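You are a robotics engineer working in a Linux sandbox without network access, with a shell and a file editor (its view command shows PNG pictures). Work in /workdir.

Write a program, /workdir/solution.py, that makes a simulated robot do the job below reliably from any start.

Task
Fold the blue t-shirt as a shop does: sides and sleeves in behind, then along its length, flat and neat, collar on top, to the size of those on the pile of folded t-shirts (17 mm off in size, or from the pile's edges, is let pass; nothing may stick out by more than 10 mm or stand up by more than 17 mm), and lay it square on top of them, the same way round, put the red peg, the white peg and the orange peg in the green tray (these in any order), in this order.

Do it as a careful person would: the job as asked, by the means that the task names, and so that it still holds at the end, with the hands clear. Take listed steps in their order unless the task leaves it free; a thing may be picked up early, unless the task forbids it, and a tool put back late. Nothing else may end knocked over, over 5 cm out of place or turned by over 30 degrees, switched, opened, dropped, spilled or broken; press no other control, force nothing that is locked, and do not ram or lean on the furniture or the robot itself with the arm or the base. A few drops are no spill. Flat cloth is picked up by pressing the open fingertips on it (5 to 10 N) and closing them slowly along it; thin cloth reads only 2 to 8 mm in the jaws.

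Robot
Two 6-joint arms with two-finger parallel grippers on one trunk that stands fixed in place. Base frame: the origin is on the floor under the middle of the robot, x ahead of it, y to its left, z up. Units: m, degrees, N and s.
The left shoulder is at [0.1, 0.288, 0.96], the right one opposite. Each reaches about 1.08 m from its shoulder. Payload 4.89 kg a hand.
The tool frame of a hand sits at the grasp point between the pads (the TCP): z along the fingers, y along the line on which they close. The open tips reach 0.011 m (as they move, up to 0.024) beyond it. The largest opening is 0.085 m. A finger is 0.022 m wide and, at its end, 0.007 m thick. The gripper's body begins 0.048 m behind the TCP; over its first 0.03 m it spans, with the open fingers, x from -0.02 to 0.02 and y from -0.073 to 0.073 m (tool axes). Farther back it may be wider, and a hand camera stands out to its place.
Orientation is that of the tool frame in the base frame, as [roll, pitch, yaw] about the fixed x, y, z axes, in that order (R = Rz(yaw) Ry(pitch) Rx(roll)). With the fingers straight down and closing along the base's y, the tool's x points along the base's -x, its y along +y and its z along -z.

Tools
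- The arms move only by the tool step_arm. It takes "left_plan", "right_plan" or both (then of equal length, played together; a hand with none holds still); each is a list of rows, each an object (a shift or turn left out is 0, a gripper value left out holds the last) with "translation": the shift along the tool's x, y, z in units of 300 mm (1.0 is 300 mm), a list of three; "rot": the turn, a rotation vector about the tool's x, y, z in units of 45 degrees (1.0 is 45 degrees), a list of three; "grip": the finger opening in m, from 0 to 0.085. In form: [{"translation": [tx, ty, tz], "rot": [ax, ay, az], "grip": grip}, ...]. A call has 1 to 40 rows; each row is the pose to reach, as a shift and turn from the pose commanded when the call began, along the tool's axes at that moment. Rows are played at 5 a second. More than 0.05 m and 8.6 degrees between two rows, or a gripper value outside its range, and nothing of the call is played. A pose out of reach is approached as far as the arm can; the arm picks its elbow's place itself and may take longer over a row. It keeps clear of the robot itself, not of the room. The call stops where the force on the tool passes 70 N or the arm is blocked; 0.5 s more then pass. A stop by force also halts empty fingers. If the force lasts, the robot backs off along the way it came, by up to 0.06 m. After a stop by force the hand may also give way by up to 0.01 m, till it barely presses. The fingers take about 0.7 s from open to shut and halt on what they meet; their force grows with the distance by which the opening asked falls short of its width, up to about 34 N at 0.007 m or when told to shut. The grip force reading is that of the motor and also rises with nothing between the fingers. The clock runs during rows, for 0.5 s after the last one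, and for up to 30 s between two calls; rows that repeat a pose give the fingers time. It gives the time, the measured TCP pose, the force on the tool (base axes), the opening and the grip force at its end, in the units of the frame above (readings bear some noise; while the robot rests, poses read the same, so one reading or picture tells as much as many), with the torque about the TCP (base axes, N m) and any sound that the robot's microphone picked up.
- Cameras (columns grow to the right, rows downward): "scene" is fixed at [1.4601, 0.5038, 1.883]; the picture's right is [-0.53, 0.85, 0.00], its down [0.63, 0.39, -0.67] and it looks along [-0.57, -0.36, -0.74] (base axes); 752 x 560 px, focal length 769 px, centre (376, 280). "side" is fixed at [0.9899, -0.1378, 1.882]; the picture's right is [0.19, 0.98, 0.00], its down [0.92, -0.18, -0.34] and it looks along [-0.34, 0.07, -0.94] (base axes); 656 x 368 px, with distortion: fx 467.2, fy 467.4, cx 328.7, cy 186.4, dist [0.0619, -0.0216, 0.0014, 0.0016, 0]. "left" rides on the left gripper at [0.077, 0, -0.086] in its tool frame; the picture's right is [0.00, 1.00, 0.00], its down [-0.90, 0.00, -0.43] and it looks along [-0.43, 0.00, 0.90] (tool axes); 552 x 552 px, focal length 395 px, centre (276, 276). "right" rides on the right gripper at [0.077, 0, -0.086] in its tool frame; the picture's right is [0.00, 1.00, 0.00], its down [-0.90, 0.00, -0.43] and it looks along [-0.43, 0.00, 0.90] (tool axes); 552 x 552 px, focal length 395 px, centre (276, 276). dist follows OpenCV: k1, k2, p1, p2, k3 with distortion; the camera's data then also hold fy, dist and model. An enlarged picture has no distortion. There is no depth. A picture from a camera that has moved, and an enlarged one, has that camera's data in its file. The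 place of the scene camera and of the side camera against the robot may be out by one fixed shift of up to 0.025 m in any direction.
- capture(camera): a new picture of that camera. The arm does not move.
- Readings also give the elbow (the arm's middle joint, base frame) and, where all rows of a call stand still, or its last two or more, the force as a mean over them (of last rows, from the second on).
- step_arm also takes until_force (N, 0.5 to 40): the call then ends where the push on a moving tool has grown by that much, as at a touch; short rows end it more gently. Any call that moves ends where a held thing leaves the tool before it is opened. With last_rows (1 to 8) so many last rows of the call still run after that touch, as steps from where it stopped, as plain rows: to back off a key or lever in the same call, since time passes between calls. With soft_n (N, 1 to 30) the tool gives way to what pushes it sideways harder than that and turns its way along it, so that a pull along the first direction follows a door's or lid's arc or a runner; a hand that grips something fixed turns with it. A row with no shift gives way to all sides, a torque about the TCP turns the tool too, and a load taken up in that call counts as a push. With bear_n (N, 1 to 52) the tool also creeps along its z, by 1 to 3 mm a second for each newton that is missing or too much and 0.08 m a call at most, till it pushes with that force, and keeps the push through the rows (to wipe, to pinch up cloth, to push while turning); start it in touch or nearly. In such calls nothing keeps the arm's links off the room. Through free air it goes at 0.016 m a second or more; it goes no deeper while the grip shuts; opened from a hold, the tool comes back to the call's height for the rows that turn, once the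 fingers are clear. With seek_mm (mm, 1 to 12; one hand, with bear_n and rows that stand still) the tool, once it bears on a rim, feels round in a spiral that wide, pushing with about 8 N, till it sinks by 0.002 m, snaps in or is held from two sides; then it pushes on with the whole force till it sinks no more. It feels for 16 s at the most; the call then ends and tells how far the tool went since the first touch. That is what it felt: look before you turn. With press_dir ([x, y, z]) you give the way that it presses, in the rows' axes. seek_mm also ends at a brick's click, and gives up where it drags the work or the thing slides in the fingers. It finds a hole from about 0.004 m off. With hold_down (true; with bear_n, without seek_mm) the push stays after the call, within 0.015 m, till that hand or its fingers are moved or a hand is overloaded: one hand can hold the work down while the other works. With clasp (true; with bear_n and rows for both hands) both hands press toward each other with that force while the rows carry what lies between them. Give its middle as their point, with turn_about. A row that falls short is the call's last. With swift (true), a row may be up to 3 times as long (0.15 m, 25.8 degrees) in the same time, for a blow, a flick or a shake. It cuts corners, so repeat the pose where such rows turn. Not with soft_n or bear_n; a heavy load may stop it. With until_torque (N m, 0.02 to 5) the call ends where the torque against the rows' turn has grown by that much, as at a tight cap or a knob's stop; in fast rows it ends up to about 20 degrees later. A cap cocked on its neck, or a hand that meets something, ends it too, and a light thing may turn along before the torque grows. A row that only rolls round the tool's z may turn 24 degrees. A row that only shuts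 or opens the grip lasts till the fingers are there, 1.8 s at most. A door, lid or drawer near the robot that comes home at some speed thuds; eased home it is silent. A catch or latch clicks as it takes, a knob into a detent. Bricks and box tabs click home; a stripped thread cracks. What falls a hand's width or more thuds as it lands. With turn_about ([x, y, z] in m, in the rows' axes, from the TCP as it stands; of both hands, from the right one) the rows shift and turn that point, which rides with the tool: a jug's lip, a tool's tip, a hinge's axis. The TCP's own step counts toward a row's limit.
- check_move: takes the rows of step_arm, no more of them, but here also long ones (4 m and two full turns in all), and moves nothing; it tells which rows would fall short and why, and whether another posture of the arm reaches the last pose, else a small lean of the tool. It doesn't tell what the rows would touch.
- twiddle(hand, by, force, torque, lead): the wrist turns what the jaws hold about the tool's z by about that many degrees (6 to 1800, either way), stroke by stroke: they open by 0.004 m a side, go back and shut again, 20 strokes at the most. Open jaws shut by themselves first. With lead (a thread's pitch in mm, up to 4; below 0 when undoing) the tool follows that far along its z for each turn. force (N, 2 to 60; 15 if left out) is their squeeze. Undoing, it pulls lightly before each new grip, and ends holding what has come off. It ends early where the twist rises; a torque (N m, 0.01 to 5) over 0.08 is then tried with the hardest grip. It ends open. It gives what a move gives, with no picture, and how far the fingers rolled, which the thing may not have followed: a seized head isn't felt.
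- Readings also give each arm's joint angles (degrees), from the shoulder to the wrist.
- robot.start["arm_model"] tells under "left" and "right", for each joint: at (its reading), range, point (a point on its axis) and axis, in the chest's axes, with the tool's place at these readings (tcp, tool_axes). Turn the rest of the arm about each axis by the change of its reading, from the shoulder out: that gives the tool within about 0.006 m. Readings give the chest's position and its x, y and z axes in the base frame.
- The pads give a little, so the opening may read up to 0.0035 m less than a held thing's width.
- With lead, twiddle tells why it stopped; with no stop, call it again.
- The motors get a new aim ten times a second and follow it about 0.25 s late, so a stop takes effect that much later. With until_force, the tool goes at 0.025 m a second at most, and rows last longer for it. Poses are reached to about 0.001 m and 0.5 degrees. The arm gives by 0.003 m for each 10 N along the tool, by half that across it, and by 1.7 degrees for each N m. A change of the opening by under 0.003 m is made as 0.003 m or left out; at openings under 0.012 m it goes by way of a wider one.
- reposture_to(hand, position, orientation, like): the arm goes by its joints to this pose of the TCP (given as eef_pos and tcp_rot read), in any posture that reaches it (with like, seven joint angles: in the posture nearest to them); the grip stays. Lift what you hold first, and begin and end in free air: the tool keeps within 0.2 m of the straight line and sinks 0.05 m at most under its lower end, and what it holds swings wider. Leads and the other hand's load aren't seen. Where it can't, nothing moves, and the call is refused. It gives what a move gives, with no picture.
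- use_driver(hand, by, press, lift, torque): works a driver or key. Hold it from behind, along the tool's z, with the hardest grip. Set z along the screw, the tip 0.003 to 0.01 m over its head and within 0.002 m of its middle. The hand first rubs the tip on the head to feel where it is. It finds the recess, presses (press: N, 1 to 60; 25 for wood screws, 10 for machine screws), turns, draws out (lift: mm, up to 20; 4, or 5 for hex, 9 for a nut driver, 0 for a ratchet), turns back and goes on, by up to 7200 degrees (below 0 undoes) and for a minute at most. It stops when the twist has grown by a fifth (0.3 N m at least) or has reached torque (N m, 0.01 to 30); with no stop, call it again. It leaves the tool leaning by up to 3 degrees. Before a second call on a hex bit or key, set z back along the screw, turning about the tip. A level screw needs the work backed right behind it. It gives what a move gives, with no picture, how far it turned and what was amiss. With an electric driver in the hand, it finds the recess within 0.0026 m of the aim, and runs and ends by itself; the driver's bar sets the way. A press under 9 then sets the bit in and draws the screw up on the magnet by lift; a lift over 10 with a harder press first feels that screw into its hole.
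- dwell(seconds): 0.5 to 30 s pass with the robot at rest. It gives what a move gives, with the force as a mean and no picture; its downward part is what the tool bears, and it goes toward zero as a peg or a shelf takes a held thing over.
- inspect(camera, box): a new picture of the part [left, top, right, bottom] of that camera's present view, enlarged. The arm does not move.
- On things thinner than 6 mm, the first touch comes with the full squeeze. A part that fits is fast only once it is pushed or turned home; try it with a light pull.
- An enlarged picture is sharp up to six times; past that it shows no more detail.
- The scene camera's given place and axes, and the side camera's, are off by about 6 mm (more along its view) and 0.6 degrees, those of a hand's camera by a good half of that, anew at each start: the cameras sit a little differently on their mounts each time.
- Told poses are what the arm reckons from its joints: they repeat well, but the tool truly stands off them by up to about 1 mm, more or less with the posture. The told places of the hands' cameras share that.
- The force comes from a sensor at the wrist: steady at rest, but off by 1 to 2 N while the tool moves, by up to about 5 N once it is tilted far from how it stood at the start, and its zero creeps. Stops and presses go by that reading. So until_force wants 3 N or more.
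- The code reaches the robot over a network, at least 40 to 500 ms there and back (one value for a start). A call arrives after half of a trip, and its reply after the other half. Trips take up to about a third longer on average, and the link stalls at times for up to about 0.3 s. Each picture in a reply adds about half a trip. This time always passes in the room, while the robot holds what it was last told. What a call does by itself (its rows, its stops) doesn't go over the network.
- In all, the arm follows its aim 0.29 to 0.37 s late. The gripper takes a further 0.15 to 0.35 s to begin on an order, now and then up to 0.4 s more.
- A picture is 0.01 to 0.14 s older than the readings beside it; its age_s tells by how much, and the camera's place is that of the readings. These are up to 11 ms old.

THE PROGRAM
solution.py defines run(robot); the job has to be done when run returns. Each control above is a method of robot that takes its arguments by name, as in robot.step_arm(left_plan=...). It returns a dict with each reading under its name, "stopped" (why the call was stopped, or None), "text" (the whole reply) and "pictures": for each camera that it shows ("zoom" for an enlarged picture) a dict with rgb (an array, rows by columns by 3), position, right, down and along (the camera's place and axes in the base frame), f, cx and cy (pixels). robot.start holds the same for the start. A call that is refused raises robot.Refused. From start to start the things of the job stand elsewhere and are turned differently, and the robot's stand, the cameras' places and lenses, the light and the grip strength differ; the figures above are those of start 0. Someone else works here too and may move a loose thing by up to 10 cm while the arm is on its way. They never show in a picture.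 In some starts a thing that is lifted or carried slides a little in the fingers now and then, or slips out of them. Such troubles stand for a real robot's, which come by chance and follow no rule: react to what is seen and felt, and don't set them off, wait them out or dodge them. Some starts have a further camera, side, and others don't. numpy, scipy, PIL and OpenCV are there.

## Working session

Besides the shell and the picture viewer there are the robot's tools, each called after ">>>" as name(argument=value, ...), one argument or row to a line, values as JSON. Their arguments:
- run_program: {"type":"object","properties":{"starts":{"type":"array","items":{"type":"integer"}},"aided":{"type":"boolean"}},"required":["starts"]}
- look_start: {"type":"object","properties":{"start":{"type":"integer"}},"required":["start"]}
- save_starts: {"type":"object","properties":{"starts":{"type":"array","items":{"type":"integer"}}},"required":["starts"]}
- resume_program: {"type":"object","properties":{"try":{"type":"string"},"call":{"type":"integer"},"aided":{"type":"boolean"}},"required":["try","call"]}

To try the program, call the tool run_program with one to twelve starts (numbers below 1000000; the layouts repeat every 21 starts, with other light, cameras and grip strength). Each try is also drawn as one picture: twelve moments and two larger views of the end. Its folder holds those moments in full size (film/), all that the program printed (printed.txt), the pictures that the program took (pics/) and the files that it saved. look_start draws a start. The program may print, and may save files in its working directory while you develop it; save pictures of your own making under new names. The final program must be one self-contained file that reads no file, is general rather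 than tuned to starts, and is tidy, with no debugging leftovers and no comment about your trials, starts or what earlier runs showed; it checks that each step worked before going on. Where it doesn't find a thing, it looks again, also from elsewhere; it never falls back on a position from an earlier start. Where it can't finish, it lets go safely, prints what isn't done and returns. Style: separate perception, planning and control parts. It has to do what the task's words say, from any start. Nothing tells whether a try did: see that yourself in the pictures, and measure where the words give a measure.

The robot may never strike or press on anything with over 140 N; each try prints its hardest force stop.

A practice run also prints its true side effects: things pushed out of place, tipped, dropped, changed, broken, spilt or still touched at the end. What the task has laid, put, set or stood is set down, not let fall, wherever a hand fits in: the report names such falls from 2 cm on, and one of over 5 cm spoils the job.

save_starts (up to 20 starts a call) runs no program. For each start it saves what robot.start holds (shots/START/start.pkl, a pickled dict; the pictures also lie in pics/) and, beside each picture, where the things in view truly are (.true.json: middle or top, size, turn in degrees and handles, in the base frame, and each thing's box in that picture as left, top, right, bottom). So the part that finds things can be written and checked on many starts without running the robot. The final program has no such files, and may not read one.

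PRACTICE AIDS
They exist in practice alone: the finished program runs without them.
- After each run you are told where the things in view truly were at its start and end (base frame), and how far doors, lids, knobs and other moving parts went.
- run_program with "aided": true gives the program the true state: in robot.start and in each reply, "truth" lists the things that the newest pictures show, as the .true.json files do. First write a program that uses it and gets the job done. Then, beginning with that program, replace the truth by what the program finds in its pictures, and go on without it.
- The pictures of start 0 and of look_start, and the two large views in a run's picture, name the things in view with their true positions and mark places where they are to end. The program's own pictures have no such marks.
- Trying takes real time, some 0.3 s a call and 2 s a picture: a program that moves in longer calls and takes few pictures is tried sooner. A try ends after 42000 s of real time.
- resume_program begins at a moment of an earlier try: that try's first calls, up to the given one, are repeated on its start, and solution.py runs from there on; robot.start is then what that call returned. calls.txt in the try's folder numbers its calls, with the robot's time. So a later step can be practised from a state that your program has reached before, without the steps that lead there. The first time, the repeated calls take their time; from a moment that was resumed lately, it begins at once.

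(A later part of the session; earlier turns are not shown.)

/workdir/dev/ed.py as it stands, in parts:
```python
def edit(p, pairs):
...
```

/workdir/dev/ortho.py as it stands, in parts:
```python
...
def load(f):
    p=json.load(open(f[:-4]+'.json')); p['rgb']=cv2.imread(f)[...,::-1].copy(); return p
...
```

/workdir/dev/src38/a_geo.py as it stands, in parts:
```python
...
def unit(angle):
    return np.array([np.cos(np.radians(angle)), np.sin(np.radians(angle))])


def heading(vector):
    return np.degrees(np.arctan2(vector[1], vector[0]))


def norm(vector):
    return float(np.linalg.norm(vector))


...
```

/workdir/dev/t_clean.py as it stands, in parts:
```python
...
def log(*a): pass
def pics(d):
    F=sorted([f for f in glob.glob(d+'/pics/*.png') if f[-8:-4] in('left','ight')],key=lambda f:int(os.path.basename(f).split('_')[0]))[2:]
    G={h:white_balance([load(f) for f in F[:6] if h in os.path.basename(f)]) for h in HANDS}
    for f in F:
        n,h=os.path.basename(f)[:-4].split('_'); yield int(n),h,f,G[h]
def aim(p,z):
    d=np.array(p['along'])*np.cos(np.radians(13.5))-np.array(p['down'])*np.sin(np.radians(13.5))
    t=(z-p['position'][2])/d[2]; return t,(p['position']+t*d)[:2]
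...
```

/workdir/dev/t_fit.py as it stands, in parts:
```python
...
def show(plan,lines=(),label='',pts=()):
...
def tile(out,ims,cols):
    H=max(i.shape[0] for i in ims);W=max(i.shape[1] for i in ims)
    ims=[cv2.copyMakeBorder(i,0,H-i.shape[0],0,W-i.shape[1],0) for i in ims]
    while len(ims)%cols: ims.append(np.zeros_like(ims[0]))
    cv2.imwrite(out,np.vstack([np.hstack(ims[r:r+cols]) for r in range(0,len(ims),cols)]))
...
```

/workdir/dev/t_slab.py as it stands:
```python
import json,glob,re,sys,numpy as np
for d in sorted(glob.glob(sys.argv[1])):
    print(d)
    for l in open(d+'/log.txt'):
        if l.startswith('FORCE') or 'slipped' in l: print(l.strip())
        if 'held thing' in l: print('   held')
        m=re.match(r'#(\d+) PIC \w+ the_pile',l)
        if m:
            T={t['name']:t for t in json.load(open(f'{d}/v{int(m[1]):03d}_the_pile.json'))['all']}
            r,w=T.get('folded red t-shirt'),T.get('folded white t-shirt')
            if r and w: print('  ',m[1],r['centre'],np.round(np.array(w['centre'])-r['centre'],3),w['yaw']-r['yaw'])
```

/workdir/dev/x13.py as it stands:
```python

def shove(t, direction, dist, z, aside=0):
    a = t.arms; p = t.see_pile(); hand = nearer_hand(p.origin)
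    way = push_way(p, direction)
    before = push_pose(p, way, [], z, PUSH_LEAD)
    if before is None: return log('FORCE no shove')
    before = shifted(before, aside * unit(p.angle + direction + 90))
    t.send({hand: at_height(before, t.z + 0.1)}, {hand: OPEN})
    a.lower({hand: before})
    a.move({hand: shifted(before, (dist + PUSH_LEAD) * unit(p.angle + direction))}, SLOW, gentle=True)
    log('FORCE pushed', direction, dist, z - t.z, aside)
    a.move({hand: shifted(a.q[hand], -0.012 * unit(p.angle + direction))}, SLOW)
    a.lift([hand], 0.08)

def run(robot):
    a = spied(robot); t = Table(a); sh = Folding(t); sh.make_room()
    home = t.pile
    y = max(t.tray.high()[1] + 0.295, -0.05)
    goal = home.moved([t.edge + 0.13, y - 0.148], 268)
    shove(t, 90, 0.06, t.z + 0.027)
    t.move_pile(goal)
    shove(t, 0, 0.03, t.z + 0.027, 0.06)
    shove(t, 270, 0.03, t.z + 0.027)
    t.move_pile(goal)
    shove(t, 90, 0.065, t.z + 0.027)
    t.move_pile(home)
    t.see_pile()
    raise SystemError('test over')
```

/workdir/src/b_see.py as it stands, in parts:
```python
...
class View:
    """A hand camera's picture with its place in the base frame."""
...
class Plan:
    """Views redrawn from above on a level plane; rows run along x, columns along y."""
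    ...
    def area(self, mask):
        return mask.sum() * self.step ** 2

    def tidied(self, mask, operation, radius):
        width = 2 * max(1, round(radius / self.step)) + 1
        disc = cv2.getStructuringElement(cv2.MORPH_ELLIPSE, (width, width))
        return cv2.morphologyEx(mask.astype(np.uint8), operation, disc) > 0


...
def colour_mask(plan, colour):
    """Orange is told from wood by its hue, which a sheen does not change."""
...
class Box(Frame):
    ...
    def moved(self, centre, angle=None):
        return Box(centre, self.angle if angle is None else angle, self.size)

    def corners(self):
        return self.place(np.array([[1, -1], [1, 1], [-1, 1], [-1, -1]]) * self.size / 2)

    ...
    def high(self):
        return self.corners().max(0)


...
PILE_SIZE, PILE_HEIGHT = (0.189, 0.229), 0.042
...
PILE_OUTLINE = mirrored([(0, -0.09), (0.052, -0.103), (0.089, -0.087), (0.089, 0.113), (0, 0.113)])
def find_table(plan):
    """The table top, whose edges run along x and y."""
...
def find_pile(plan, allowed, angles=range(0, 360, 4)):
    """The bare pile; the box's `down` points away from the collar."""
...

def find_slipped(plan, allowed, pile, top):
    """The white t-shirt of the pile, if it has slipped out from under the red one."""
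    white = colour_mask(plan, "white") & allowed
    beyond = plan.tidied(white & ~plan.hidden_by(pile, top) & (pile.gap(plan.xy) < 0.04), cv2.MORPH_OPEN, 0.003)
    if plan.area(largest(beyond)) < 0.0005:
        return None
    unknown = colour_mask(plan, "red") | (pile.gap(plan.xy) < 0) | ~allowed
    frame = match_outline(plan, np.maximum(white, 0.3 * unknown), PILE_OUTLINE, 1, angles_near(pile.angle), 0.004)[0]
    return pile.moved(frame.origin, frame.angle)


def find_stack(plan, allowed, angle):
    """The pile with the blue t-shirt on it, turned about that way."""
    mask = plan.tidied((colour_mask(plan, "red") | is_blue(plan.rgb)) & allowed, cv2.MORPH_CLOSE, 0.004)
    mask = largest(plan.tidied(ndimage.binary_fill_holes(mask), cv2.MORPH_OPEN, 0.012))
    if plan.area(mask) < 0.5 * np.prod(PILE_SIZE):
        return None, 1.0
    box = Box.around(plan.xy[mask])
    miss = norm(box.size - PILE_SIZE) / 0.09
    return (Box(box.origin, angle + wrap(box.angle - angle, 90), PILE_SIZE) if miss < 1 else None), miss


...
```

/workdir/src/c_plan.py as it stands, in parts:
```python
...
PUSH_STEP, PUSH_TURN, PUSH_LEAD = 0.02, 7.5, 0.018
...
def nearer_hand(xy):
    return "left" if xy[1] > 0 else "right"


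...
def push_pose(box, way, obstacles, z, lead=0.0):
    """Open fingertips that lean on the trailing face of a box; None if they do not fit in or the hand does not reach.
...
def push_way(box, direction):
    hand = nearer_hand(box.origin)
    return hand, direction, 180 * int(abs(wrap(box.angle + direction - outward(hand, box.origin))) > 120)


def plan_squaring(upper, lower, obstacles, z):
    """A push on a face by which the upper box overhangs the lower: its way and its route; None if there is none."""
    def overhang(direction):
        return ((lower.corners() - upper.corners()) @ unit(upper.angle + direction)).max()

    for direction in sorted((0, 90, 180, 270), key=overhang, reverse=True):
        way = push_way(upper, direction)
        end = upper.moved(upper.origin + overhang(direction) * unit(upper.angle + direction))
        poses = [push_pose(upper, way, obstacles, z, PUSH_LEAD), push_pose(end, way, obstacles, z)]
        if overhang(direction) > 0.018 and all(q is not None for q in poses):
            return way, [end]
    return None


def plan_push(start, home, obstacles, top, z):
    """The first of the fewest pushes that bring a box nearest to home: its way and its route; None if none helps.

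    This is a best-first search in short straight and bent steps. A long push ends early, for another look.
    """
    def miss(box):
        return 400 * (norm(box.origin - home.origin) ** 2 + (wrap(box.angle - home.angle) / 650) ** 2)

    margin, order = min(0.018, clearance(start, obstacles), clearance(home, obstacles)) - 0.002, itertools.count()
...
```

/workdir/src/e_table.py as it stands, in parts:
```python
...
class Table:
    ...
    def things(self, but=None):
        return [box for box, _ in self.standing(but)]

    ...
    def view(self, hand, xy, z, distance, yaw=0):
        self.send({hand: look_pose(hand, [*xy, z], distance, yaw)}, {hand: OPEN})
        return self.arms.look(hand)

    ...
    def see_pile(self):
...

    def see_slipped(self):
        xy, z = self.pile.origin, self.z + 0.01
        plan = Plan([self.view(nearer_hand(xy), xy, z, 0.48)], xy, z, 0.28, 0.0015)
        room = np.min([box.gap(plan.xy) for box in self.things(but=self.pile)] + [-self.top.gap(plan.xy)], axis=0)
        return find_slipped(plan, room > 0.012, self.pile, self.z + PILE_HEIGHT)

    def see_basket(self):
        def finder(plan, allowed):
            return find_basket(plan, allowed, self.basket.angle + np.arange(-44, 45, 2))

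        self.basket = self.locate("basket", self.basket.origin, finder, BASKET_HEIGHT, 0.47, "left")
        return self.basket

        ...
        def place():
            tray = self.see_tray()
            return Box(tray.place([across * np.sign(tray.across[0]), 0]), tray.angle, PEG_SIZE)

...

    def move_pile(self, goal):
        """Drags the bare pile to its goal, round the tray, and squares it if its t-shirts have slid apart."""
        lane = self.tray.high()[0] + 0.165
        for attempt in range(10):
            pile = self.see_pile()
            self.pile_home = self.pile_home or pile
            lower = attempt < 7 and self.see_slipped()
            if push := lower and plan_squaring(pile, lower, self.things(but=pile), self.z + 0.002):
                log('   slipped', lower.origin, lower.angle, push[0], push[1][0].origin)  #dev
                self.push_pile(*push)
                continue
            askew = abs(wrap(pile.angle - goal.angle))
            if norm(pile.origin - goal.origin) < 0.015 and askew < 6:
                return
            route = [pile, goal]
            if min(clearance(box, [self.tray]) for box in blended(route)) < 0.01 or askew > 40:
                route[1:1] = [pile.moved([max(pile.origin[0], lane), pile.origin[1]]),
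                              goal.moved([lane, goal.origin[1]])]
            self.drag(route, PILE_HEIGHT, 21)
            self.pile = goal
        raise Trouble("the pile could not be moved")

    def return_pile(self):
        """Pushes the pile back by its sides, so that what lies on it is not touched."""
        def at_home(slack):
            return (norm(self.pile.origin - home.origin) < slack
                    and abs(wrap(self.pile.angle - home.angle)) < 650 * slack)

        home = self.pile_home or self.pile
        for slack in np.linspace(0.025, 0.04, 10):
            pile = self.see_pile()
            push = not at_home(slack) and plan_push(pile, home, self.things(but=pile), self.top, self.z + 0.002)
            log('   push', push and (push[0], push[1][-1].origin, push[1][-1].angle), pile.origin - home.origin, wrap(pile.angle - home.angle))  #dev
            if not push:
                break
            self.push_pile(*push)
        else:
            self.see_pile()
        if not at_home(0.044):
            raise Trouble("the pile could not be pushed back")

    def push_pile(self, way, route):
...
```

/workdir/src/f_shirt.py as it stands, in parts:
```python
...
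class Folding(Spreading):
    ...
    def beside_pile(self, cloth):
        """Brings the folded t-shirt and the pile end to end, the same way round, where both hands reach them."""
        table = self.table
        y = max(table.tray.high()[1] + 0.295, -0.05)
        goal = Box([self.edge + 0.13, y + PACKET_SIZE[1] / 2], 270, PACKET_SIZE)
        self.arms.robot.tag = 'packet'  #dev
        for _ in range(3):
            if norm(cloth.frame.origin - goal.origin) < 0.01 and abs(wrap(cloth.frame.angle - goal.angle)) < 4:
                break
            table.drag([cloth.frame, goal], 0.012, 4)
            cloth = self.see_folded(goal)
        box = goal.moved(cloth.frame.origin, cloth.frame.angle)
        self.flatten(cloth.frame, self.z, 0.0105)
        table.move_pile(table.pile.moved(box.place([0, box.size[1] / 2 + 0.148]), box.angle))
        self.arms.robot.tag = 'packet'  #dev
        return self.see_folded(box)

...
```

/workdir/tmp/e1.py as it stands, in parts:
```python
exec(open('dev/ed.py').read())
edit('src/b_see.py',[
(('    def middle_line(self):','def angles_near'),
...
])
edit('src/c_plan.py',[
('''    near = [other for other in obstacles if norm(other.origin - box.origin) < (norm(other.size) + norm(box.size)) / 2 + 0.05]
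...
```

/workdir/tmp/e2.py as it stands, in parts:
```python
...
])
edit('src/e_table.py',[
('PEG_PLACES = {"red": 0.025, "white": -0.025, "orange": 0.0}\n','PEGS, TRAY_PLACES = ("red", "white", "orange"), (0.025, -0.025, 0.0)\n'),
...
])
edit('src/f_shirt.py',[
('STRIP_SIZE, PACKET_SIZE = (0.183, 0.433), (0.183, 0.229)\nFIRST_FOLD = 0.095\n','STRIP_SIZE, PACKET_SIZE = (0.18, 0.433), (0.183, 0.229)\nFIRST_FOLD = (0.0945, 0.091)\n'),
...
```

View /workdir/tmp/m.png

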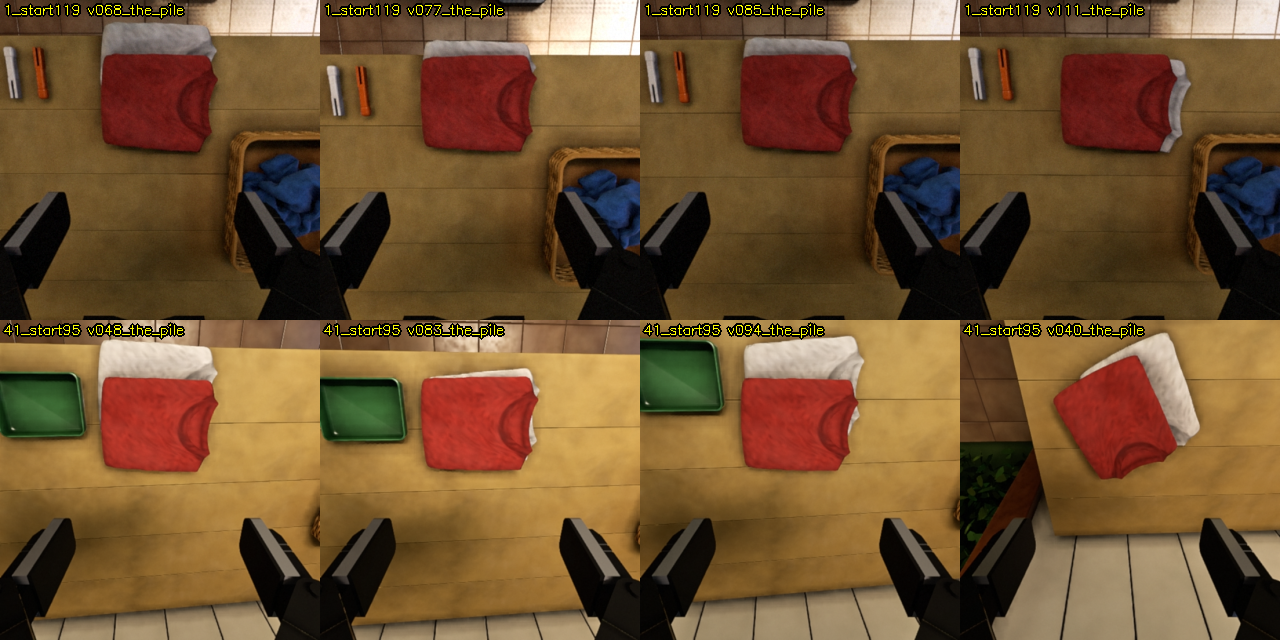

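```bash
cd /workdir; python - <<'E'
exec(open('dev/ed.py').read())
edit('src/b_see.py',[
(('def find_slipped','def find_stack'),'''def find_slip(plan, allowed, pile):
    """How far the white t-shirt of the pile sticks out from under the red one, by direction from the pile's heading."""
    gap, outline = pile.gap(plan.xy), pile.place(PILE_OUTLINE[:, :2])
    white = plan.tidied(colour_mask(plan, "white") & allowed & (gap < 0.06), cv2.MORPH_OPEN, 0.003)
    points = np.vstack([outline, plan.xy[ndimage.binary_propagation(white & (gap < 0.012), mask=white)]])
    return {turn: np.max(points @ unit(pile.angle + turn)) - np.max(outline @ unit(pile.angle + turn))
            for turn in (0, 90, 180, 270)}


''')])
edit('src/c_plan.py',[
(('def plan_squaring','def plan_push'),'''def plan_squaring(pile, slip, obstacles, z):
    """The way and the route of a push that brings the top of the pile back over its bottom; None if none is due."""
    for direction in sorted(slip, key=slip.get, reverse=True):
        way = push_way(pile, direction)
        end = pile.moved(pile.origin + (slip[direction] + 0.01) * unit(pile.angle + direction))
        poses = [push_pose(pile, way, obstacles, z, PUSH_LEAD), push_pose(end, way, obstacles, z)]
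        if slip[direction] > 0.02 and all(q is not None for q in poses):
            return way, [end]
    return None


''')])
edit('src/e_table.py',[
(('    def see_slipped','    def see_basket'),'''    def see_slip(self):
        xy, z = self.pile.origin, self.z + 0.4 * PILE_HEIGHT
        self.arms.robot.tag = 'the_pile'  #dev
        plan = Plan([self.view(nearer_hand(xy), xy, z, 0.44)], xy, z, 0.22, 0.0015)
        room = np.min([box.gap(plan.xy) for box in self.things(but=self.pile)] + [-self.top.gap(plan.xy)], axis=0)
        return find_slip(plan, room > 0.004, self.pile)

'''),
(('    def move_pile','            askew ='),'''    def move_pile(self, goal):
        """Drags the bare pile to its goal, round the tray, pressing firmly enough to keep its t-shirts together."""
        lane = self.tray.high()[0] + 0.165
        for _ in range(4):
            pile = self.see_pile()
            self.pile_home = self.pile_home or pile
'''),
('''    def return_pile(self):''','''    def place_pile(self, goal):
        """Brings the bare pile to a goal near the robot, and pushes it square if its t-shirts have slid apart."""
        self.move_pile(goal)
        for _ in range(4):
            push = plan_squaring(self.pile, self.see_slip(), self.things(but=self.pile), self.z + 0.002)
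            log('   slipped', push and (push[0], push[1][0].origin))  #dev
            if not push:
                break
            self.push_pile(*push)
            self.move_pile(goal)

    def return_pile(self):'''),
])
edit('src/f_shirt.py',[
('table.move_pile(table.pile.moved(box.place([0, box.size[1] / 2 + 0.148]), box.angle))','table.place_pile(table.pile.moved(box.place([0, box.size[1] / 2 + 0.148]), box.angle))'),
])
E
cat > dev/t_white2.py <<'E'
exec(open('/workdir/dev/t_clean.py').read().split("if __name__")[0])
ims=[];V=[]
for d in sorted(sum([glob.glob(a) for a in sys.argv[1:]],[])):
    P=list(pics(d)); top=find_table(Plan([View(load(f),g) for n,h,f,g in P[:6]],(0.93,0),0.74,np.array([0.5,1.3]),0.004))
    for n,h,f,g in P:
        p=json.load(open(f[:-4]+'.json')); t,xy=aim(p,0.778)
        if abs(t-0.36)>0.005 or xy[0]>0.8: continue
        plan=Plan([View(load(f),g)],xy,0.778,0.2,0.002)
        if plan.area(colour_mask(plan,'red'))<0.025: continue
        b=find_pile(plan,plan.seen,range(240,300,4))[0]
        if b is None or norm(b.origin-xy)>0.08: continue
        pl=Plan(plan.views,b.origin,0.757,0.22,0.0015); w=find_slip(pl,top.gap(pl.xy)<-0.004,b); V.append(max(w.values()))
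        if V[-1]>0.014: ims.append(show(pl,[],f'{d[5:8]} {d[-3:]} {n} '+' '.join(f'{v*1000:.0f}' for v in w.values()),b.corners()))
print(np.sort(V).round(3)); tile('/workdir/tmp/m.png',ims,6)
E
python - <<'E'
s=open('/workdir/dev/x13.py').read()
s=s.replace("t.move_pile(goal)","t.place_pile(goal)").replace("t.move_pile(home)","t.place_pile(goal)")
open('/workdir/dev/x13.py','w').write(s)
E
./build.sh dev/lay.py dev/res.py dev/x13.py; time python dev/t_white2.py 'runs/038*' 'runs/032*' 'runs/041*'
```

```text
[0.    0.    0.    0.    0.    0.    0.    0.    0.    0.    0.    0.    0.    0.    0.    0.    0.    0.    0.    0.    0.    0.    0.    0.    0.    0.    0.    0.    0.    0.    0.    0.    0.
 0.    0.003 0.005 0.007 0.009 0.011 0.011 0.013 0.014 0.016 0.016 0.016 0.032 0.032 0.033 0.035 0.035 0.035 0.035 0.039 0.041 0.041 0.047 0.047 0.047 0.056 0.058 0.065]
real	0m10.399s
user	0m10.123s
sys	0m0.768s
```

View /workdir/tmp/m.png

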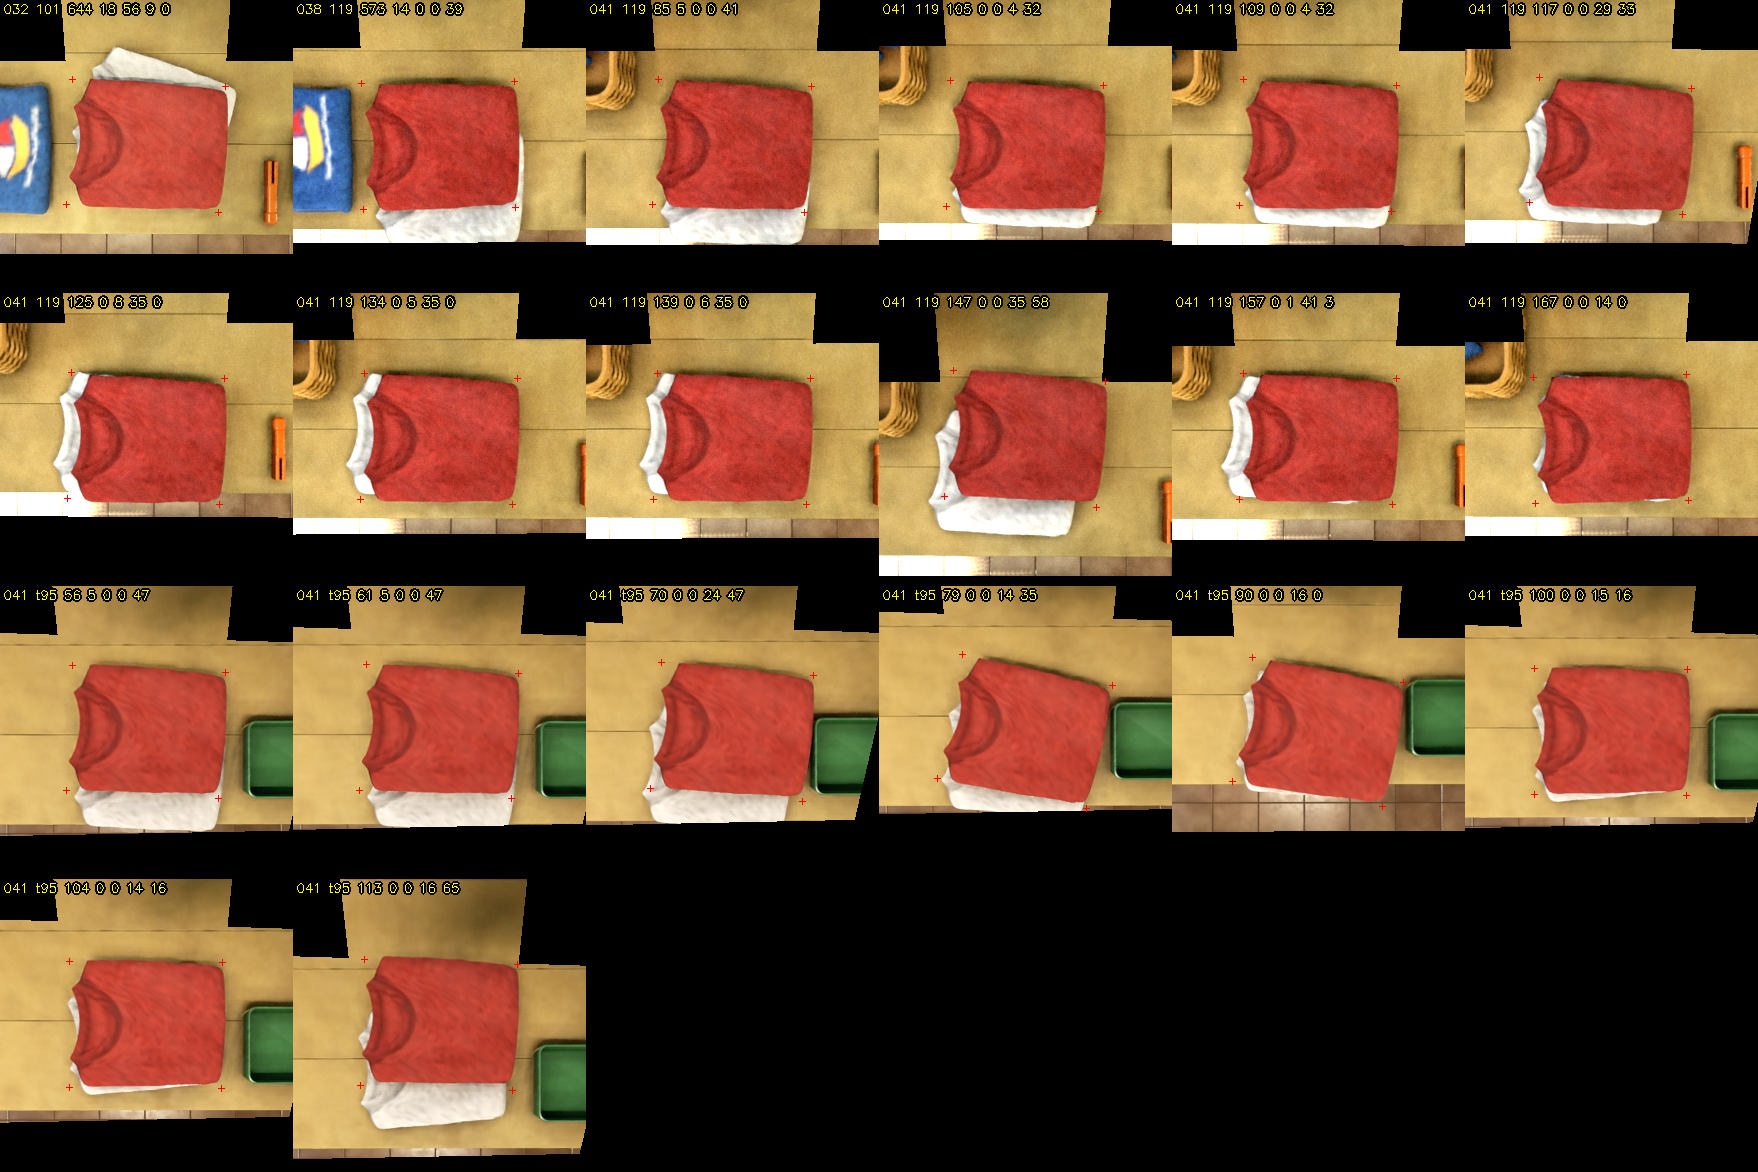

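>>> run_program(
  starts=[119,95,96],
  aided=true,
)

```text
start 119: the program crashed; ended at 287 s after 169 calls; force stops 0; side effects: tee pile was pushed out of place; picture: runs/042_start119/film.png
truly, at the start (base frame, m): blue t-shirt middle [0.91, 0.088, 0.775], its own corners (two of the hem, then the upper outer ends) [[0.958, 0.068, 0.747], [0.892, 0.073, 0.747], [0.824, 0.067, 0.747], [0.975, 0.126, 0.747]], the middle of its top edge [0.855, 0.102, 0.768], 20% lying open; red peg middle [0.676, 0.232, 0.748], turned 69.0 degrees; peg dish top [0.68, -0.74, 0.744], turned -90.0 degrees; white peg middle [0.654, 0.05, 0.748], turned 11.0 degrees; orange peg middle [0.742, -0.119, 0.748], turned -107.0 degrees
truly, at the end (base frame, m): blue t-shirt middle [0.91, 0.088, 0.775], its own corners (two of the hem, then the upper outer ends) [[0.958, 0.068, 0.747], [0.892, 0.073, 0.747], [0.824, 0.067, 0.747], [0.975, 0.126, 0.747]], the middle of its top edge [0.855, 0.102, 0.768], 20% lying open; red peg middle [0.652, -0.534, 0.748], turned 0.0 degrees; peg dish top [0.68, -0.74, 0.744], turned -90.0 degrees; white peg middle [0.65, -0.479, 0.748], turned 0.0 degrees; orange peg middle [0.652, -0.425, 0.748], turned -179.0 degrees; folded red t-shirt middle [0.701, -0.196, 0.771], turned -2.0 degrees; folded white t-shirt middle [0.7, -0.178, 0.75], turned -4.0 degrees; wicker basket middle [0.911, 0.083, 0.775], turned 0.0 degrees
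Traceback (most recent call last):
  File "solution.py", line 2042, in run
    raise SystemError('test over')
SystemError: test over

start 95: the program crashed; ended at 161 s after 100 calls; force stops 0; side effects: tee pile was pushed out of place; tee pile was pushed out of place; picture: runs/042_start95/film.png
truly, at the start (base frame, m): blue t-shirt middle [0.949, 0.537, 0.775], its own corners (two of the hem, then the upper outer ends) [[0.994, 0.51, 0.747], [0.93, 0.524, 0.747], [0.862, 0.528, 0.747], [1.019, 0.565, 0.747]], the middle of its top edge [0.897, 0.559, 0.768], 20% lying open; red peg middle [0.715, 0.6, 0.748], turned -18.0 degrees; peg dish top [0.73, -0.24, 0.744], turned -90.0 degrees; white peg middle [0.695, 0.542, 0.748], turned 0.0 degrees; orange peg middle [0.717, 0.467, 0.748], turned -79.0 degrees
truly, at the end (base frame, m): blue t-shirt middle [0.949, 0.537, 0.775], its own corners (two of the hem, then the upper outer ends) [[0.994, 0.51, 0.747], [0.93, 0.524, 0.747], [0.862, 0.528, 0.747], [1.019, 0.565, 0.747]], the middle of its top edge [0.897, 0.559, 0.768], 20% lying open; red peg middle [0.715, 0.6, 0.748], turned -18.0 degrees; peg dish top [0.73, -0.24, 0.744], turned -90.0 degrees; white peg middle [0.695, 0.542, 0.748], turned 0.0 degrees; orange peg middle [0.717, 0.467, 0.748], turned -79.0 degrees; folded red t-shirt middle [0.77, -0.02, 0.771], turned -4.0 degrees; folded white t-shirt middle [0.711, 0.001, 0.75], turned 2.0 degrees; green tray middle [0.73, -0.24, 0.757], turned -90.0 degrees
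Traceback (most recent call last):
  File "solution.py", line 2042, in run
    raise SystemError('test over')
SystemError: test over

start 96: the program crashed; ended at 230 s after 139 calls; force stops 0; side effects: tee pile was pushed out of place; picture: runs/042_start96/film.png
truly, at the start (base frame, m): blue t-shirt middle [0.896, 0.055, 0.775], its own corners (two of the hem, then the upper outer ends) [[0.943, 0.033, 0.747], [0.878, 0.041, 0.747], [0.81, 0.038, 0.747], [0.962, 0.09, 0.747]], the middle of its top edge [0.841, 0.072, 0.768], 21% lying open; red peg middle [0.742, 0.236, 0.748], turned 20.0 degrees; peg dish top [0.68, -0.74, 0.744], turned -90.0 degrees; white peg middle [0.683, 0.124, 0.748], turned -101.0 degrees; orange peg middle [0.784, -0.164, 0.748], turned 38.0 degrees; wicker basket middle [0.897, 0.05, 0.775], turned -2.0 degrees
truly, at the end (base frame, m): blue t-shirt middle [0.88, 0.03, 0.774], its own corners (two of the hem, then the upper outer ends) [[0.926, 0.005, 0.747], [0.861, 0.017, 0.747], [0.793, 0.017, 0.747], [0.949, 0.061, 0.747]], the middle of its top edge [0.826, 0.052, 0.765], 20% lying open; red peg middle [0.652, -0.523, 0.748], turned 0.0 degrees; peg dish top [0.68, -0.74, 0.744], turned -90.0 degrees; white peg middle [0.645, -0.473, 0.748], turned 180.0 degrees; orange peg middle [0.648, -0.422, 0.748], turned 0.0 degrees; folded red t-shirt middle [0.7, -0.204, 0.771], turned -3.0 degrees; folded white t-shirt middle [0.7, -0.188, 0.75], turned -8.0 degrees; wicker basket middle [0.881, 0.024, 0.775], turned -6.0 degrees
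Traceback (most recent call last):
  File "solution.py", line 2042, in run
    raise SystemError('test over')
SystemError: test over
```

```bash
cd /workdir; python dev/t_slab.py 'runs/042*' | uniq -f1; python dev/t_clean.py 'runs/038_start*' | grep -v strip
```

```text
runs/042_start119
   13 [0.961, -0.758, 0.771] [ 0.     0.006 -0.021] -3.0
FORCE pushed 90 0.06 0.027000000000000024 0
   57 [0.965, -0.817, 0.771] [-0.004  0.058 -0.021] -1.0
   64 [0.707, -0.191, 0.771] [-0.05   0.001 -0.021] -1.0
slipped (('right', 270, 180), array([ 0.655, -0.189]))
   73 [0.66, -0.191, 0.771] [-0.007  0.001 -0.021] -4.0
   79 [0.698, -0.195, 0.771] [-0.007  0.001 -0.021] -4.0
slipped None
   83 [0.698, -0.195, 0.771] [-0.007  0.001 -0.021] -4.0
FORCE pushed 0 0.03 0.027000000000000024 0.06
   90 [0.694, -0.226, 0.771] [-0.003  0.029 -0.021] -2.0
FORCE pushed 270 0.03 0.027000000000000024 0
   97 [0.661, -0.226, 0.771] [ 0.026  0.029 -0.021] -4.0
   103 [0.706, -0.202, 0.771] [ 0.022  0.029 -0.021] -4.0
slipped (('right', 180, 0), array([ 0.701, -0.162]))
   112 [0.702, -0.169, 0.771] [ 0.025  0.01  -0.021] -6.0
   118 [0.709, -0.19, 0.771] [ 0.028  0.009 -0.021] -5.0
slipped (('right', 90, 0), array([ 0.742, -0.192]))
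   127 [0.734, -0.194, 0.771] [ 0.012  0.013 -0.021] -2.0
   133 [0.714, -0.196, 0.771] [ 0.012  0.013 -0.021] -3.0
slipped None
   137 [0.714, -0.196, 0.771] [ 0.012  0.013 -0.021] -3.0
FORCE pushed 90 0.065 0.027000000000000024 0
   144 [0.771, -0.202, 0.771] [-0.039  0.018 -0.021] -1.0
   150 [0.718, -0.197, 0.771] [-0.039  0.017 -0.021] 0.0
slipped (('right', 270, 180), array([ 0.654, -0.195]))
   159 [0.66, -0.199, 0.771] [ 0.001  0.018 -0.021] -2.0
   165 [0.701, -0.196, 0.771] [-0.001  0.018 -0.021] -2.0
slipped None
   169 [0.701, -0.196, 0.771] [-0.001  0.018 -0.021] -2.0
runs/042_start95
   13 [0.97, -0.19, 0.771] [-0.004 -0.001 -0.021] -3.0
   25 [0.97, -0.277, 0.771] [-0.004 -0.001 -0.021] -2.0
FORCE pushed 90 0.06 0.027000000000000024 0
   34 [0.993, -0.326, 0.771] [-0.025  0.045 -0.021] -1.0
   held
   40 [0.77, -0.021, 0.771] [-0.051  0.003 -0.021] -1.0
slipped None
   44 [0.77, -0.021, 0.771] [-0.051  0.003 -0.021] -1.0
FORCE pushed 0 0.03 0.027000000000000024 0.06
   51 [0.766, -0.049, 0.771] [-0.047  0.03  -0.021] 1.0
FORCE pushed 270 0.03 0.027000000000000024 0
   58 [0.743, -0.039, 0.771] [-0.027  0.021 -0.021] 6.0
   64 [0.759, -0.021, 0.771] [-0.04   0.018 -0.021] 7.0
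slipped (('right', 270, 180), array([ 0.711, -0.018]))
   73 [0.715, -0.019, 0.771] [-0.009  0.017 -0.021] 5.0
   79 [0.751, -0.017, 0.771] [-0.008  0.018 -0.021] 5.0
slipped None
   83 [0.751, -0.017, 0.771] [-0.008  0.018 -0.021] 5.0
FORCE pushed 90 0.065 0.027000000000000024 0
   90 [0.808, -0.023, 0.771] [-0.06   0.023 -0.021] 6.0
   96 [0.77, -0.02, 0.771] [-0.059  0.021 -0.021] 6.0
slipped None
   100 [0.77, -0.02, 0.771] [-0.059  0.021 -0.021] 6.0
runs/042_start96
   13 [0.888, -0.616, 0.771] [-0.002  0.004 -0.021] -2.0
FORCE pushed 90 0.06 0.027000000000000024 0
   57 [0.883, -0.669, 0.771] [ 0.002  0.048 -0.021] 0.0
   64 [0.709, -0.203, 0.771] [-0.049  0.001 -0.021] 0.0
slipped (('right', 270, 180), array([ 0.659, -0.197]))
   73 [0.664, -0.207, 0.771] [-0.01   0.005 -0.021] -2.0
   79 [0.701, -0.203, 0.771] [-0.011  0.005 -0.021] -2.0
slipped None
   83 [0.701, -0.203, 0.771] [-0.011  0.005 -0.021] -2.0
FORCE pushed 0 0.03 0.027000000000000024 0.06
   90 [0.696, -0.213, 0.771] [-0.009  0.008 -0.021] -1.0
FORCE pushed 270 0.03 0.027000000000000024 0
   97 [0.664, -0.217, 0.771] [ 0.018  0.012 -0.021] -4.0
   103 [0.701, -0.206, 0.771] [ 0.018  0.01  -0.021] -4.0
slipped None
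   107 [0.701, -0.206, 0.771] [ 0.018  0.01  -0.021] -4.0
FORCE pushed 90 0.065 0.027000000000000024 0
   114 [0.756, -0.21, 0.771] [-0.034  0.014 -0.021] -2.0
   120 [0.718, -0.206, 0.771] [-0.034  0.014 -0.021] -2.0
slipped (('right', 270, 180), array([ 0.659, -0.197]))
   129 [0.664, -0.21, 0.771] [ 0.     0.017 -0.021] -5.0
   135 [0.7, -0.204, 0.771] [ 0.     0.016 -0.021] -5.0
slipped None
   139 [0.7, -0.204, 0.771] [ 0.     0.016 -0.021] -5.0
runs/038_start108
   228 r packet aim [ 0.766 -0.053] at [ 0.761 -0.074] 93 [0.191 0.232] out 0.0061
   235 l packet aim [0.755 0.067] at [0.757 0.062] 256 [0.19  0.233] out 0.0118
   332 r packet aim [ 0.76  -0.029] at [ 0.758 -0.043] 101 [0.18  0.225] out 0.0036
   339 l packet aim [0.757 0.065] at [0.752 0.069] 265 [0.183 0.229] out 0.0055
   345 l packet aim [0.757 0.064] at [0.752 0.068] 265 [0.183 0.231] out 0.0056
   351 l packet aim [0.757 0.064] at [0.753 0.068] 266 [0.182 0.232] out 0.0062
   366 l packet aim [0.753 0.067] at [0.753 0.067] 266 [0.182 0.232] out 0.0067
   381 r pile   aim [ 0.747 -0.191] at [ 0.743 -0.192] 85 [0.181 0.221] out 0.0081
runs/038_start109
   215 l packet aim [0.715 0.054] at [0.713 0.028] 93 [0.185 0.223] out 0.0062
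   222 l packet aim [0.708 0.291] at [0.703 0.282] 266 [0.184 0.224] out 0.0074
   228 l packet aim [0.708 0.291] at [0.704 0.287] 268 [0.182 0.227] out 0.0094
   261 l packet aim [0.703 0.284] at [0.704 0.287] 268 [0.183 0.227] out 0.0098
   602 l packet aim [0.713 0.275] at [0.713 0.292] 270 [0.177 0.221] out 0.0053
   649 l packet aim [0.712 0.291] at [0.713 0.293] 270 [0.176 0.221] out 0.0062
   672 l pile   aim [0.718 0.024] at [0.719 0.026] 266 [0.185 0.219] out 0.0060
   676 l pile   aim [0.719 0.026] at [0.719 0.024] 86 [0.186 0.216] out 0.0123
runs/038_start110
   258 r packet aim [ 0.732 -0.221] at [ 0.735 -0.256] 90 [0.181 0.238] out 0.0043
   264 l packet aim [0.718 0.066] at [0.721 0.061] 273 [0.188 0.243] out 0.0044
   358 r packet aim [ 0.732 -0.229] at [ 0.743 -0.293] 78 [0.185 0.215] out 0.0081
   365 l packet aim [0.718 0.063] at [0.724 0.063] 273 [0.188 0.218] out 0.0066
   411 l packet aim [0.725 0.061] at [0.723 0.077] 273 [0.188 0.246] out 0.0050
   573 r packet aim [ 0.731 -0.228] at [ 0.735 -0.261] 90 [0.195 0.234] out 0.0037
   579 l packet aim [0.719 0.064] at [0.728 0.059] 265 [0.199 0.241] out 0.0028
   673 r packet aim [ 0.73  -0.211] at [ 0.733 -0.245] 91 [0.18  0.235] out 0.0040
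   679 l packet aim [0.718 0.063] at [0.726 0.062] 266 [0.184 0.244] out 0.0044
   891 l packet aim [0.716 0.063] at [0.721 0.071] 277 [0.197 0.231] out 0.0044
   897 l packet aim [0.718 0.064] at [0.718 0.067] 271 [0.198 0.232] out 0.0042
   932 l packet aim [0.719 0.068] at [0.718 0.066] 271 [0.197 0.232] out 0.0055
  1056 r packet aim [ 0.734 -0.222] at [ 0.741 -0.261] 97 [0.185 0.237] out 0.0046
  1063 l packet aim [0.719 0.064] at [0.728 0.061] 269 [0.189 0.244] out 0.0044
runs/038_start111
   242 l packet aim [0.734 0.045] at [0.729 0.064] 269 [0.191 0.219] out 0.0075
   248 l packet aim [0.716 0.065] at [0.715 0.062] 270 [0.193 0.217] out 0.0061
   290 l packet aim [0.713 0.061] at [0.716 0.062] 270 [0.192 0.219] out 0.0053
   313 r pile   aim [ 0.73  -0.198] at [ 0.733 -0.199] 87 [0.194 0.223] out 0.0106
   316 r pile   aim [ 0.73  -0.198] at [ 0.733 -0.199] 87 [0.192 0.222] out 0.0113
runs/038_start112
   205 r packet aim [ 0.768 -0.223] at [ 0.771 -0.257] 90 [0.186 0.234] out 0.0022
   212 l packet aim [0.759 0.064] at [0.752 0.074] 286 [0.188 0.234] out 0.0031
   218 l packet aim [0.759 0.065] at [0.76  0.066] 274 [0.188 0.234] out 0.0024
   268 l packet aim [0.759 0.066] at [0.76  0.067] 274 [0.189 0.235] out 0.0026
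   308 r pile   aim [ 0.785 -0.196] at [ 0.779 -0.206] 274 [0.191 0.227] out 0.0035
runs/038_start113
   214 r packet aim [ 0.711 -0.227] at [ 0.715 -0.242] 92 [0.172 0.22 ] out 0.0094
   220 l packet aim [0.706 0.066] at [0.701 0.062] 266 [0.174 0.22 ] out 0.0064
   237 l packet aim [0.698 0.062] at [0.7   0.062] 266 [0.174 0.22 ] out 0.0067
   251 r pile   aim [ 0.68  -0.193] at [ 0.678 -0.195] 85 [0.175 0.212] out 0.0083
runs/038_start114
   189 r packet aim [ 0.721 -0.043] at [ 0.729 -0.075] 92 [0.183 0.237] out 0.0039
   196 l packet aim [0.714 0.064] at [0.717 0.063] 264 [0.179 0.233] out 0.0070
   202 l packet aim [0.714 0.065] at [0.713 0.065] 267 [0.178 0.233] out 0.0079
   233 l packet aim [0.714 0.066] at [0.714 0.064] 267 [0.179 0.235] out 0.0069
   247 r pile   aim [ 0.708 -0.199] at [ 0.714 -0.204] 90 [0.183 0.228] out 0.0084
   250 r pile   aim [ 0.707 -0.197] at [ 0.714 -0.204] 90 [0.183 0.228] out 0.0084
runs/038_start115
   152 r packet aim [ 0.712 -0.044] at [ 0.717 -0.072] 98 [0.177 0.237] out 0.0045
   159 l packet aim [0.709 0.096] at [0.706 0.097] 265 [0.177 0.232] out 0.0039
   165 l packet aim [0.709 0.096] at [0.708 0.098] 266 [0.177 0.234] out 0.0035
   172 l packet aim [0.709 0.095] at [0.707 0.097] 268 [0.176 0.235] out 0.0035
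   188 l packet aim [0.707 0.097] at [0.707 0.096] 268 [0.176 0.234] out 0.0035
   202 r pile   aim [ 0.708 -0.162] at [ 0.704 -0.164] 84 [0.18  0.226] out 0.0107
runs/038_start116
   162 l packet aim [0.766 0.004] at [ 0.768 -0.024] 91 [0.194 0.23 ] out 0.0041
   169 l packet aim [0.756 0.243] at [0.757 0.239] 86 [0.191 0.224] out 0.0149
   175 l packet aim [0.757 0.244] at [0.755 0.246] 268 [0.189 0.233] out 0.0059
   200 l packet aim [0.753 0.245] at [0.754 0.247] 269 [0.19  0.232] out 0.0060
   215 r pile   aim [ 0.754 -0.017] at [ 0.753 -0.027] 86 [0.191 0.226] out 0.0158
runs/038_start117
   457 r packet aim [ 0.727 -0.229] at [ 0.74  -0.287] 88 [0.186 0.243] out 0.0036
   463 l packet aim [0.715 0.065] at [0.717 0.06 ] 273 [0.185 0.243] out 0.0038
   584 r packet aim [ 0.731 -0.231] at [ 0.732 -0.266] 94 [0.179 0.225] out 0.0048
   591 l packet aim [0.713 0.064] at [0.72  0.061] 265 [0.178 0.226] out 0.0050
   597 l packet aim [0.714 0.064] at [0.717 0.064] 267 [0.177 0.23 ] out 0.0053
   612 l packet aim [0.714 0.062] at [0.718 0.064] 267 [0.178 0.23 ] out 0.0051
   627 r pile   aim [ 0.711 -0.21 ] at [ 0.711 -0.212] 273 [0.181 0.235] out 0.0037
runs/038_start118
   225 l packet aim [0.735 0.044] at [0.732 0.074] 269 [0.185 0.23 ] out 0.0057
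   232 l packet aim [0.716 0.064] at [0.714 0.066] 270 [0.186 0.23 ] out 0.0053
   282 l packet aim [0.716 0.067] at [0.714 0.066] 270 [0.186 0.23 ] out 0.0052
   314 r pile   aim [ 0.718 -0.198] at [ 0.723 -0.201] 268 [0.192 0.238] out 0.0055
runs/038_start119
   178 r packet aim [ 0.708 -0.215] at [ 0.712 -0.24 ] 99 [0.183 0.231] out 0.0090
   185 l packet aim [0.706 0.063] at [0.702 0.057] 83 [0.182 0.223] out 0.0205
   192 l packet aim [0.706 0.063] at [0.706 0.064] 267 [0.182 0.23 ] out 0.0083
   243 l packet aim [0.706 0.064] at [0.705 0.063] 267 [0.182 0.233] out 0.0066
   547 r packet aim [ 0.705 -0.223] at [ 0.706 -0.256] 90 [0.185 0.237] out 0.0036
   553 l packet aim [0.704 0.062] at [0.701 0.063] 276 [0.185 0.239] out 0.0050
   560 l packet aim [0.706 0.064] at [0.704 0.065] 272 [0.186 0.239] out 0.0055
   575 l packet aim [0.701 0.063] at [0.704 0.064] 272 [0.187 0.239] out 0.0049
   597 r pile   aim [ 0.709 -0.195] at [ 0.704 -0.201] 271 [0.188 0.241] out 0.0055
   600 r pile   aim [ 0.708 -0.194] at [ 0.703 -0.201] 271 [0.189 0.241] out 0.0041
   605 r pile   aim [ 0.703 -0.199] at [ 0.704 -0.201] 271 [0.189 0.241] out 0.0042
   652 r pile   aim [ 0.696 -0.2  ] at [ 0.698 -0.2  ] 271 [0.189 0.24 ] out 0.0061
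```

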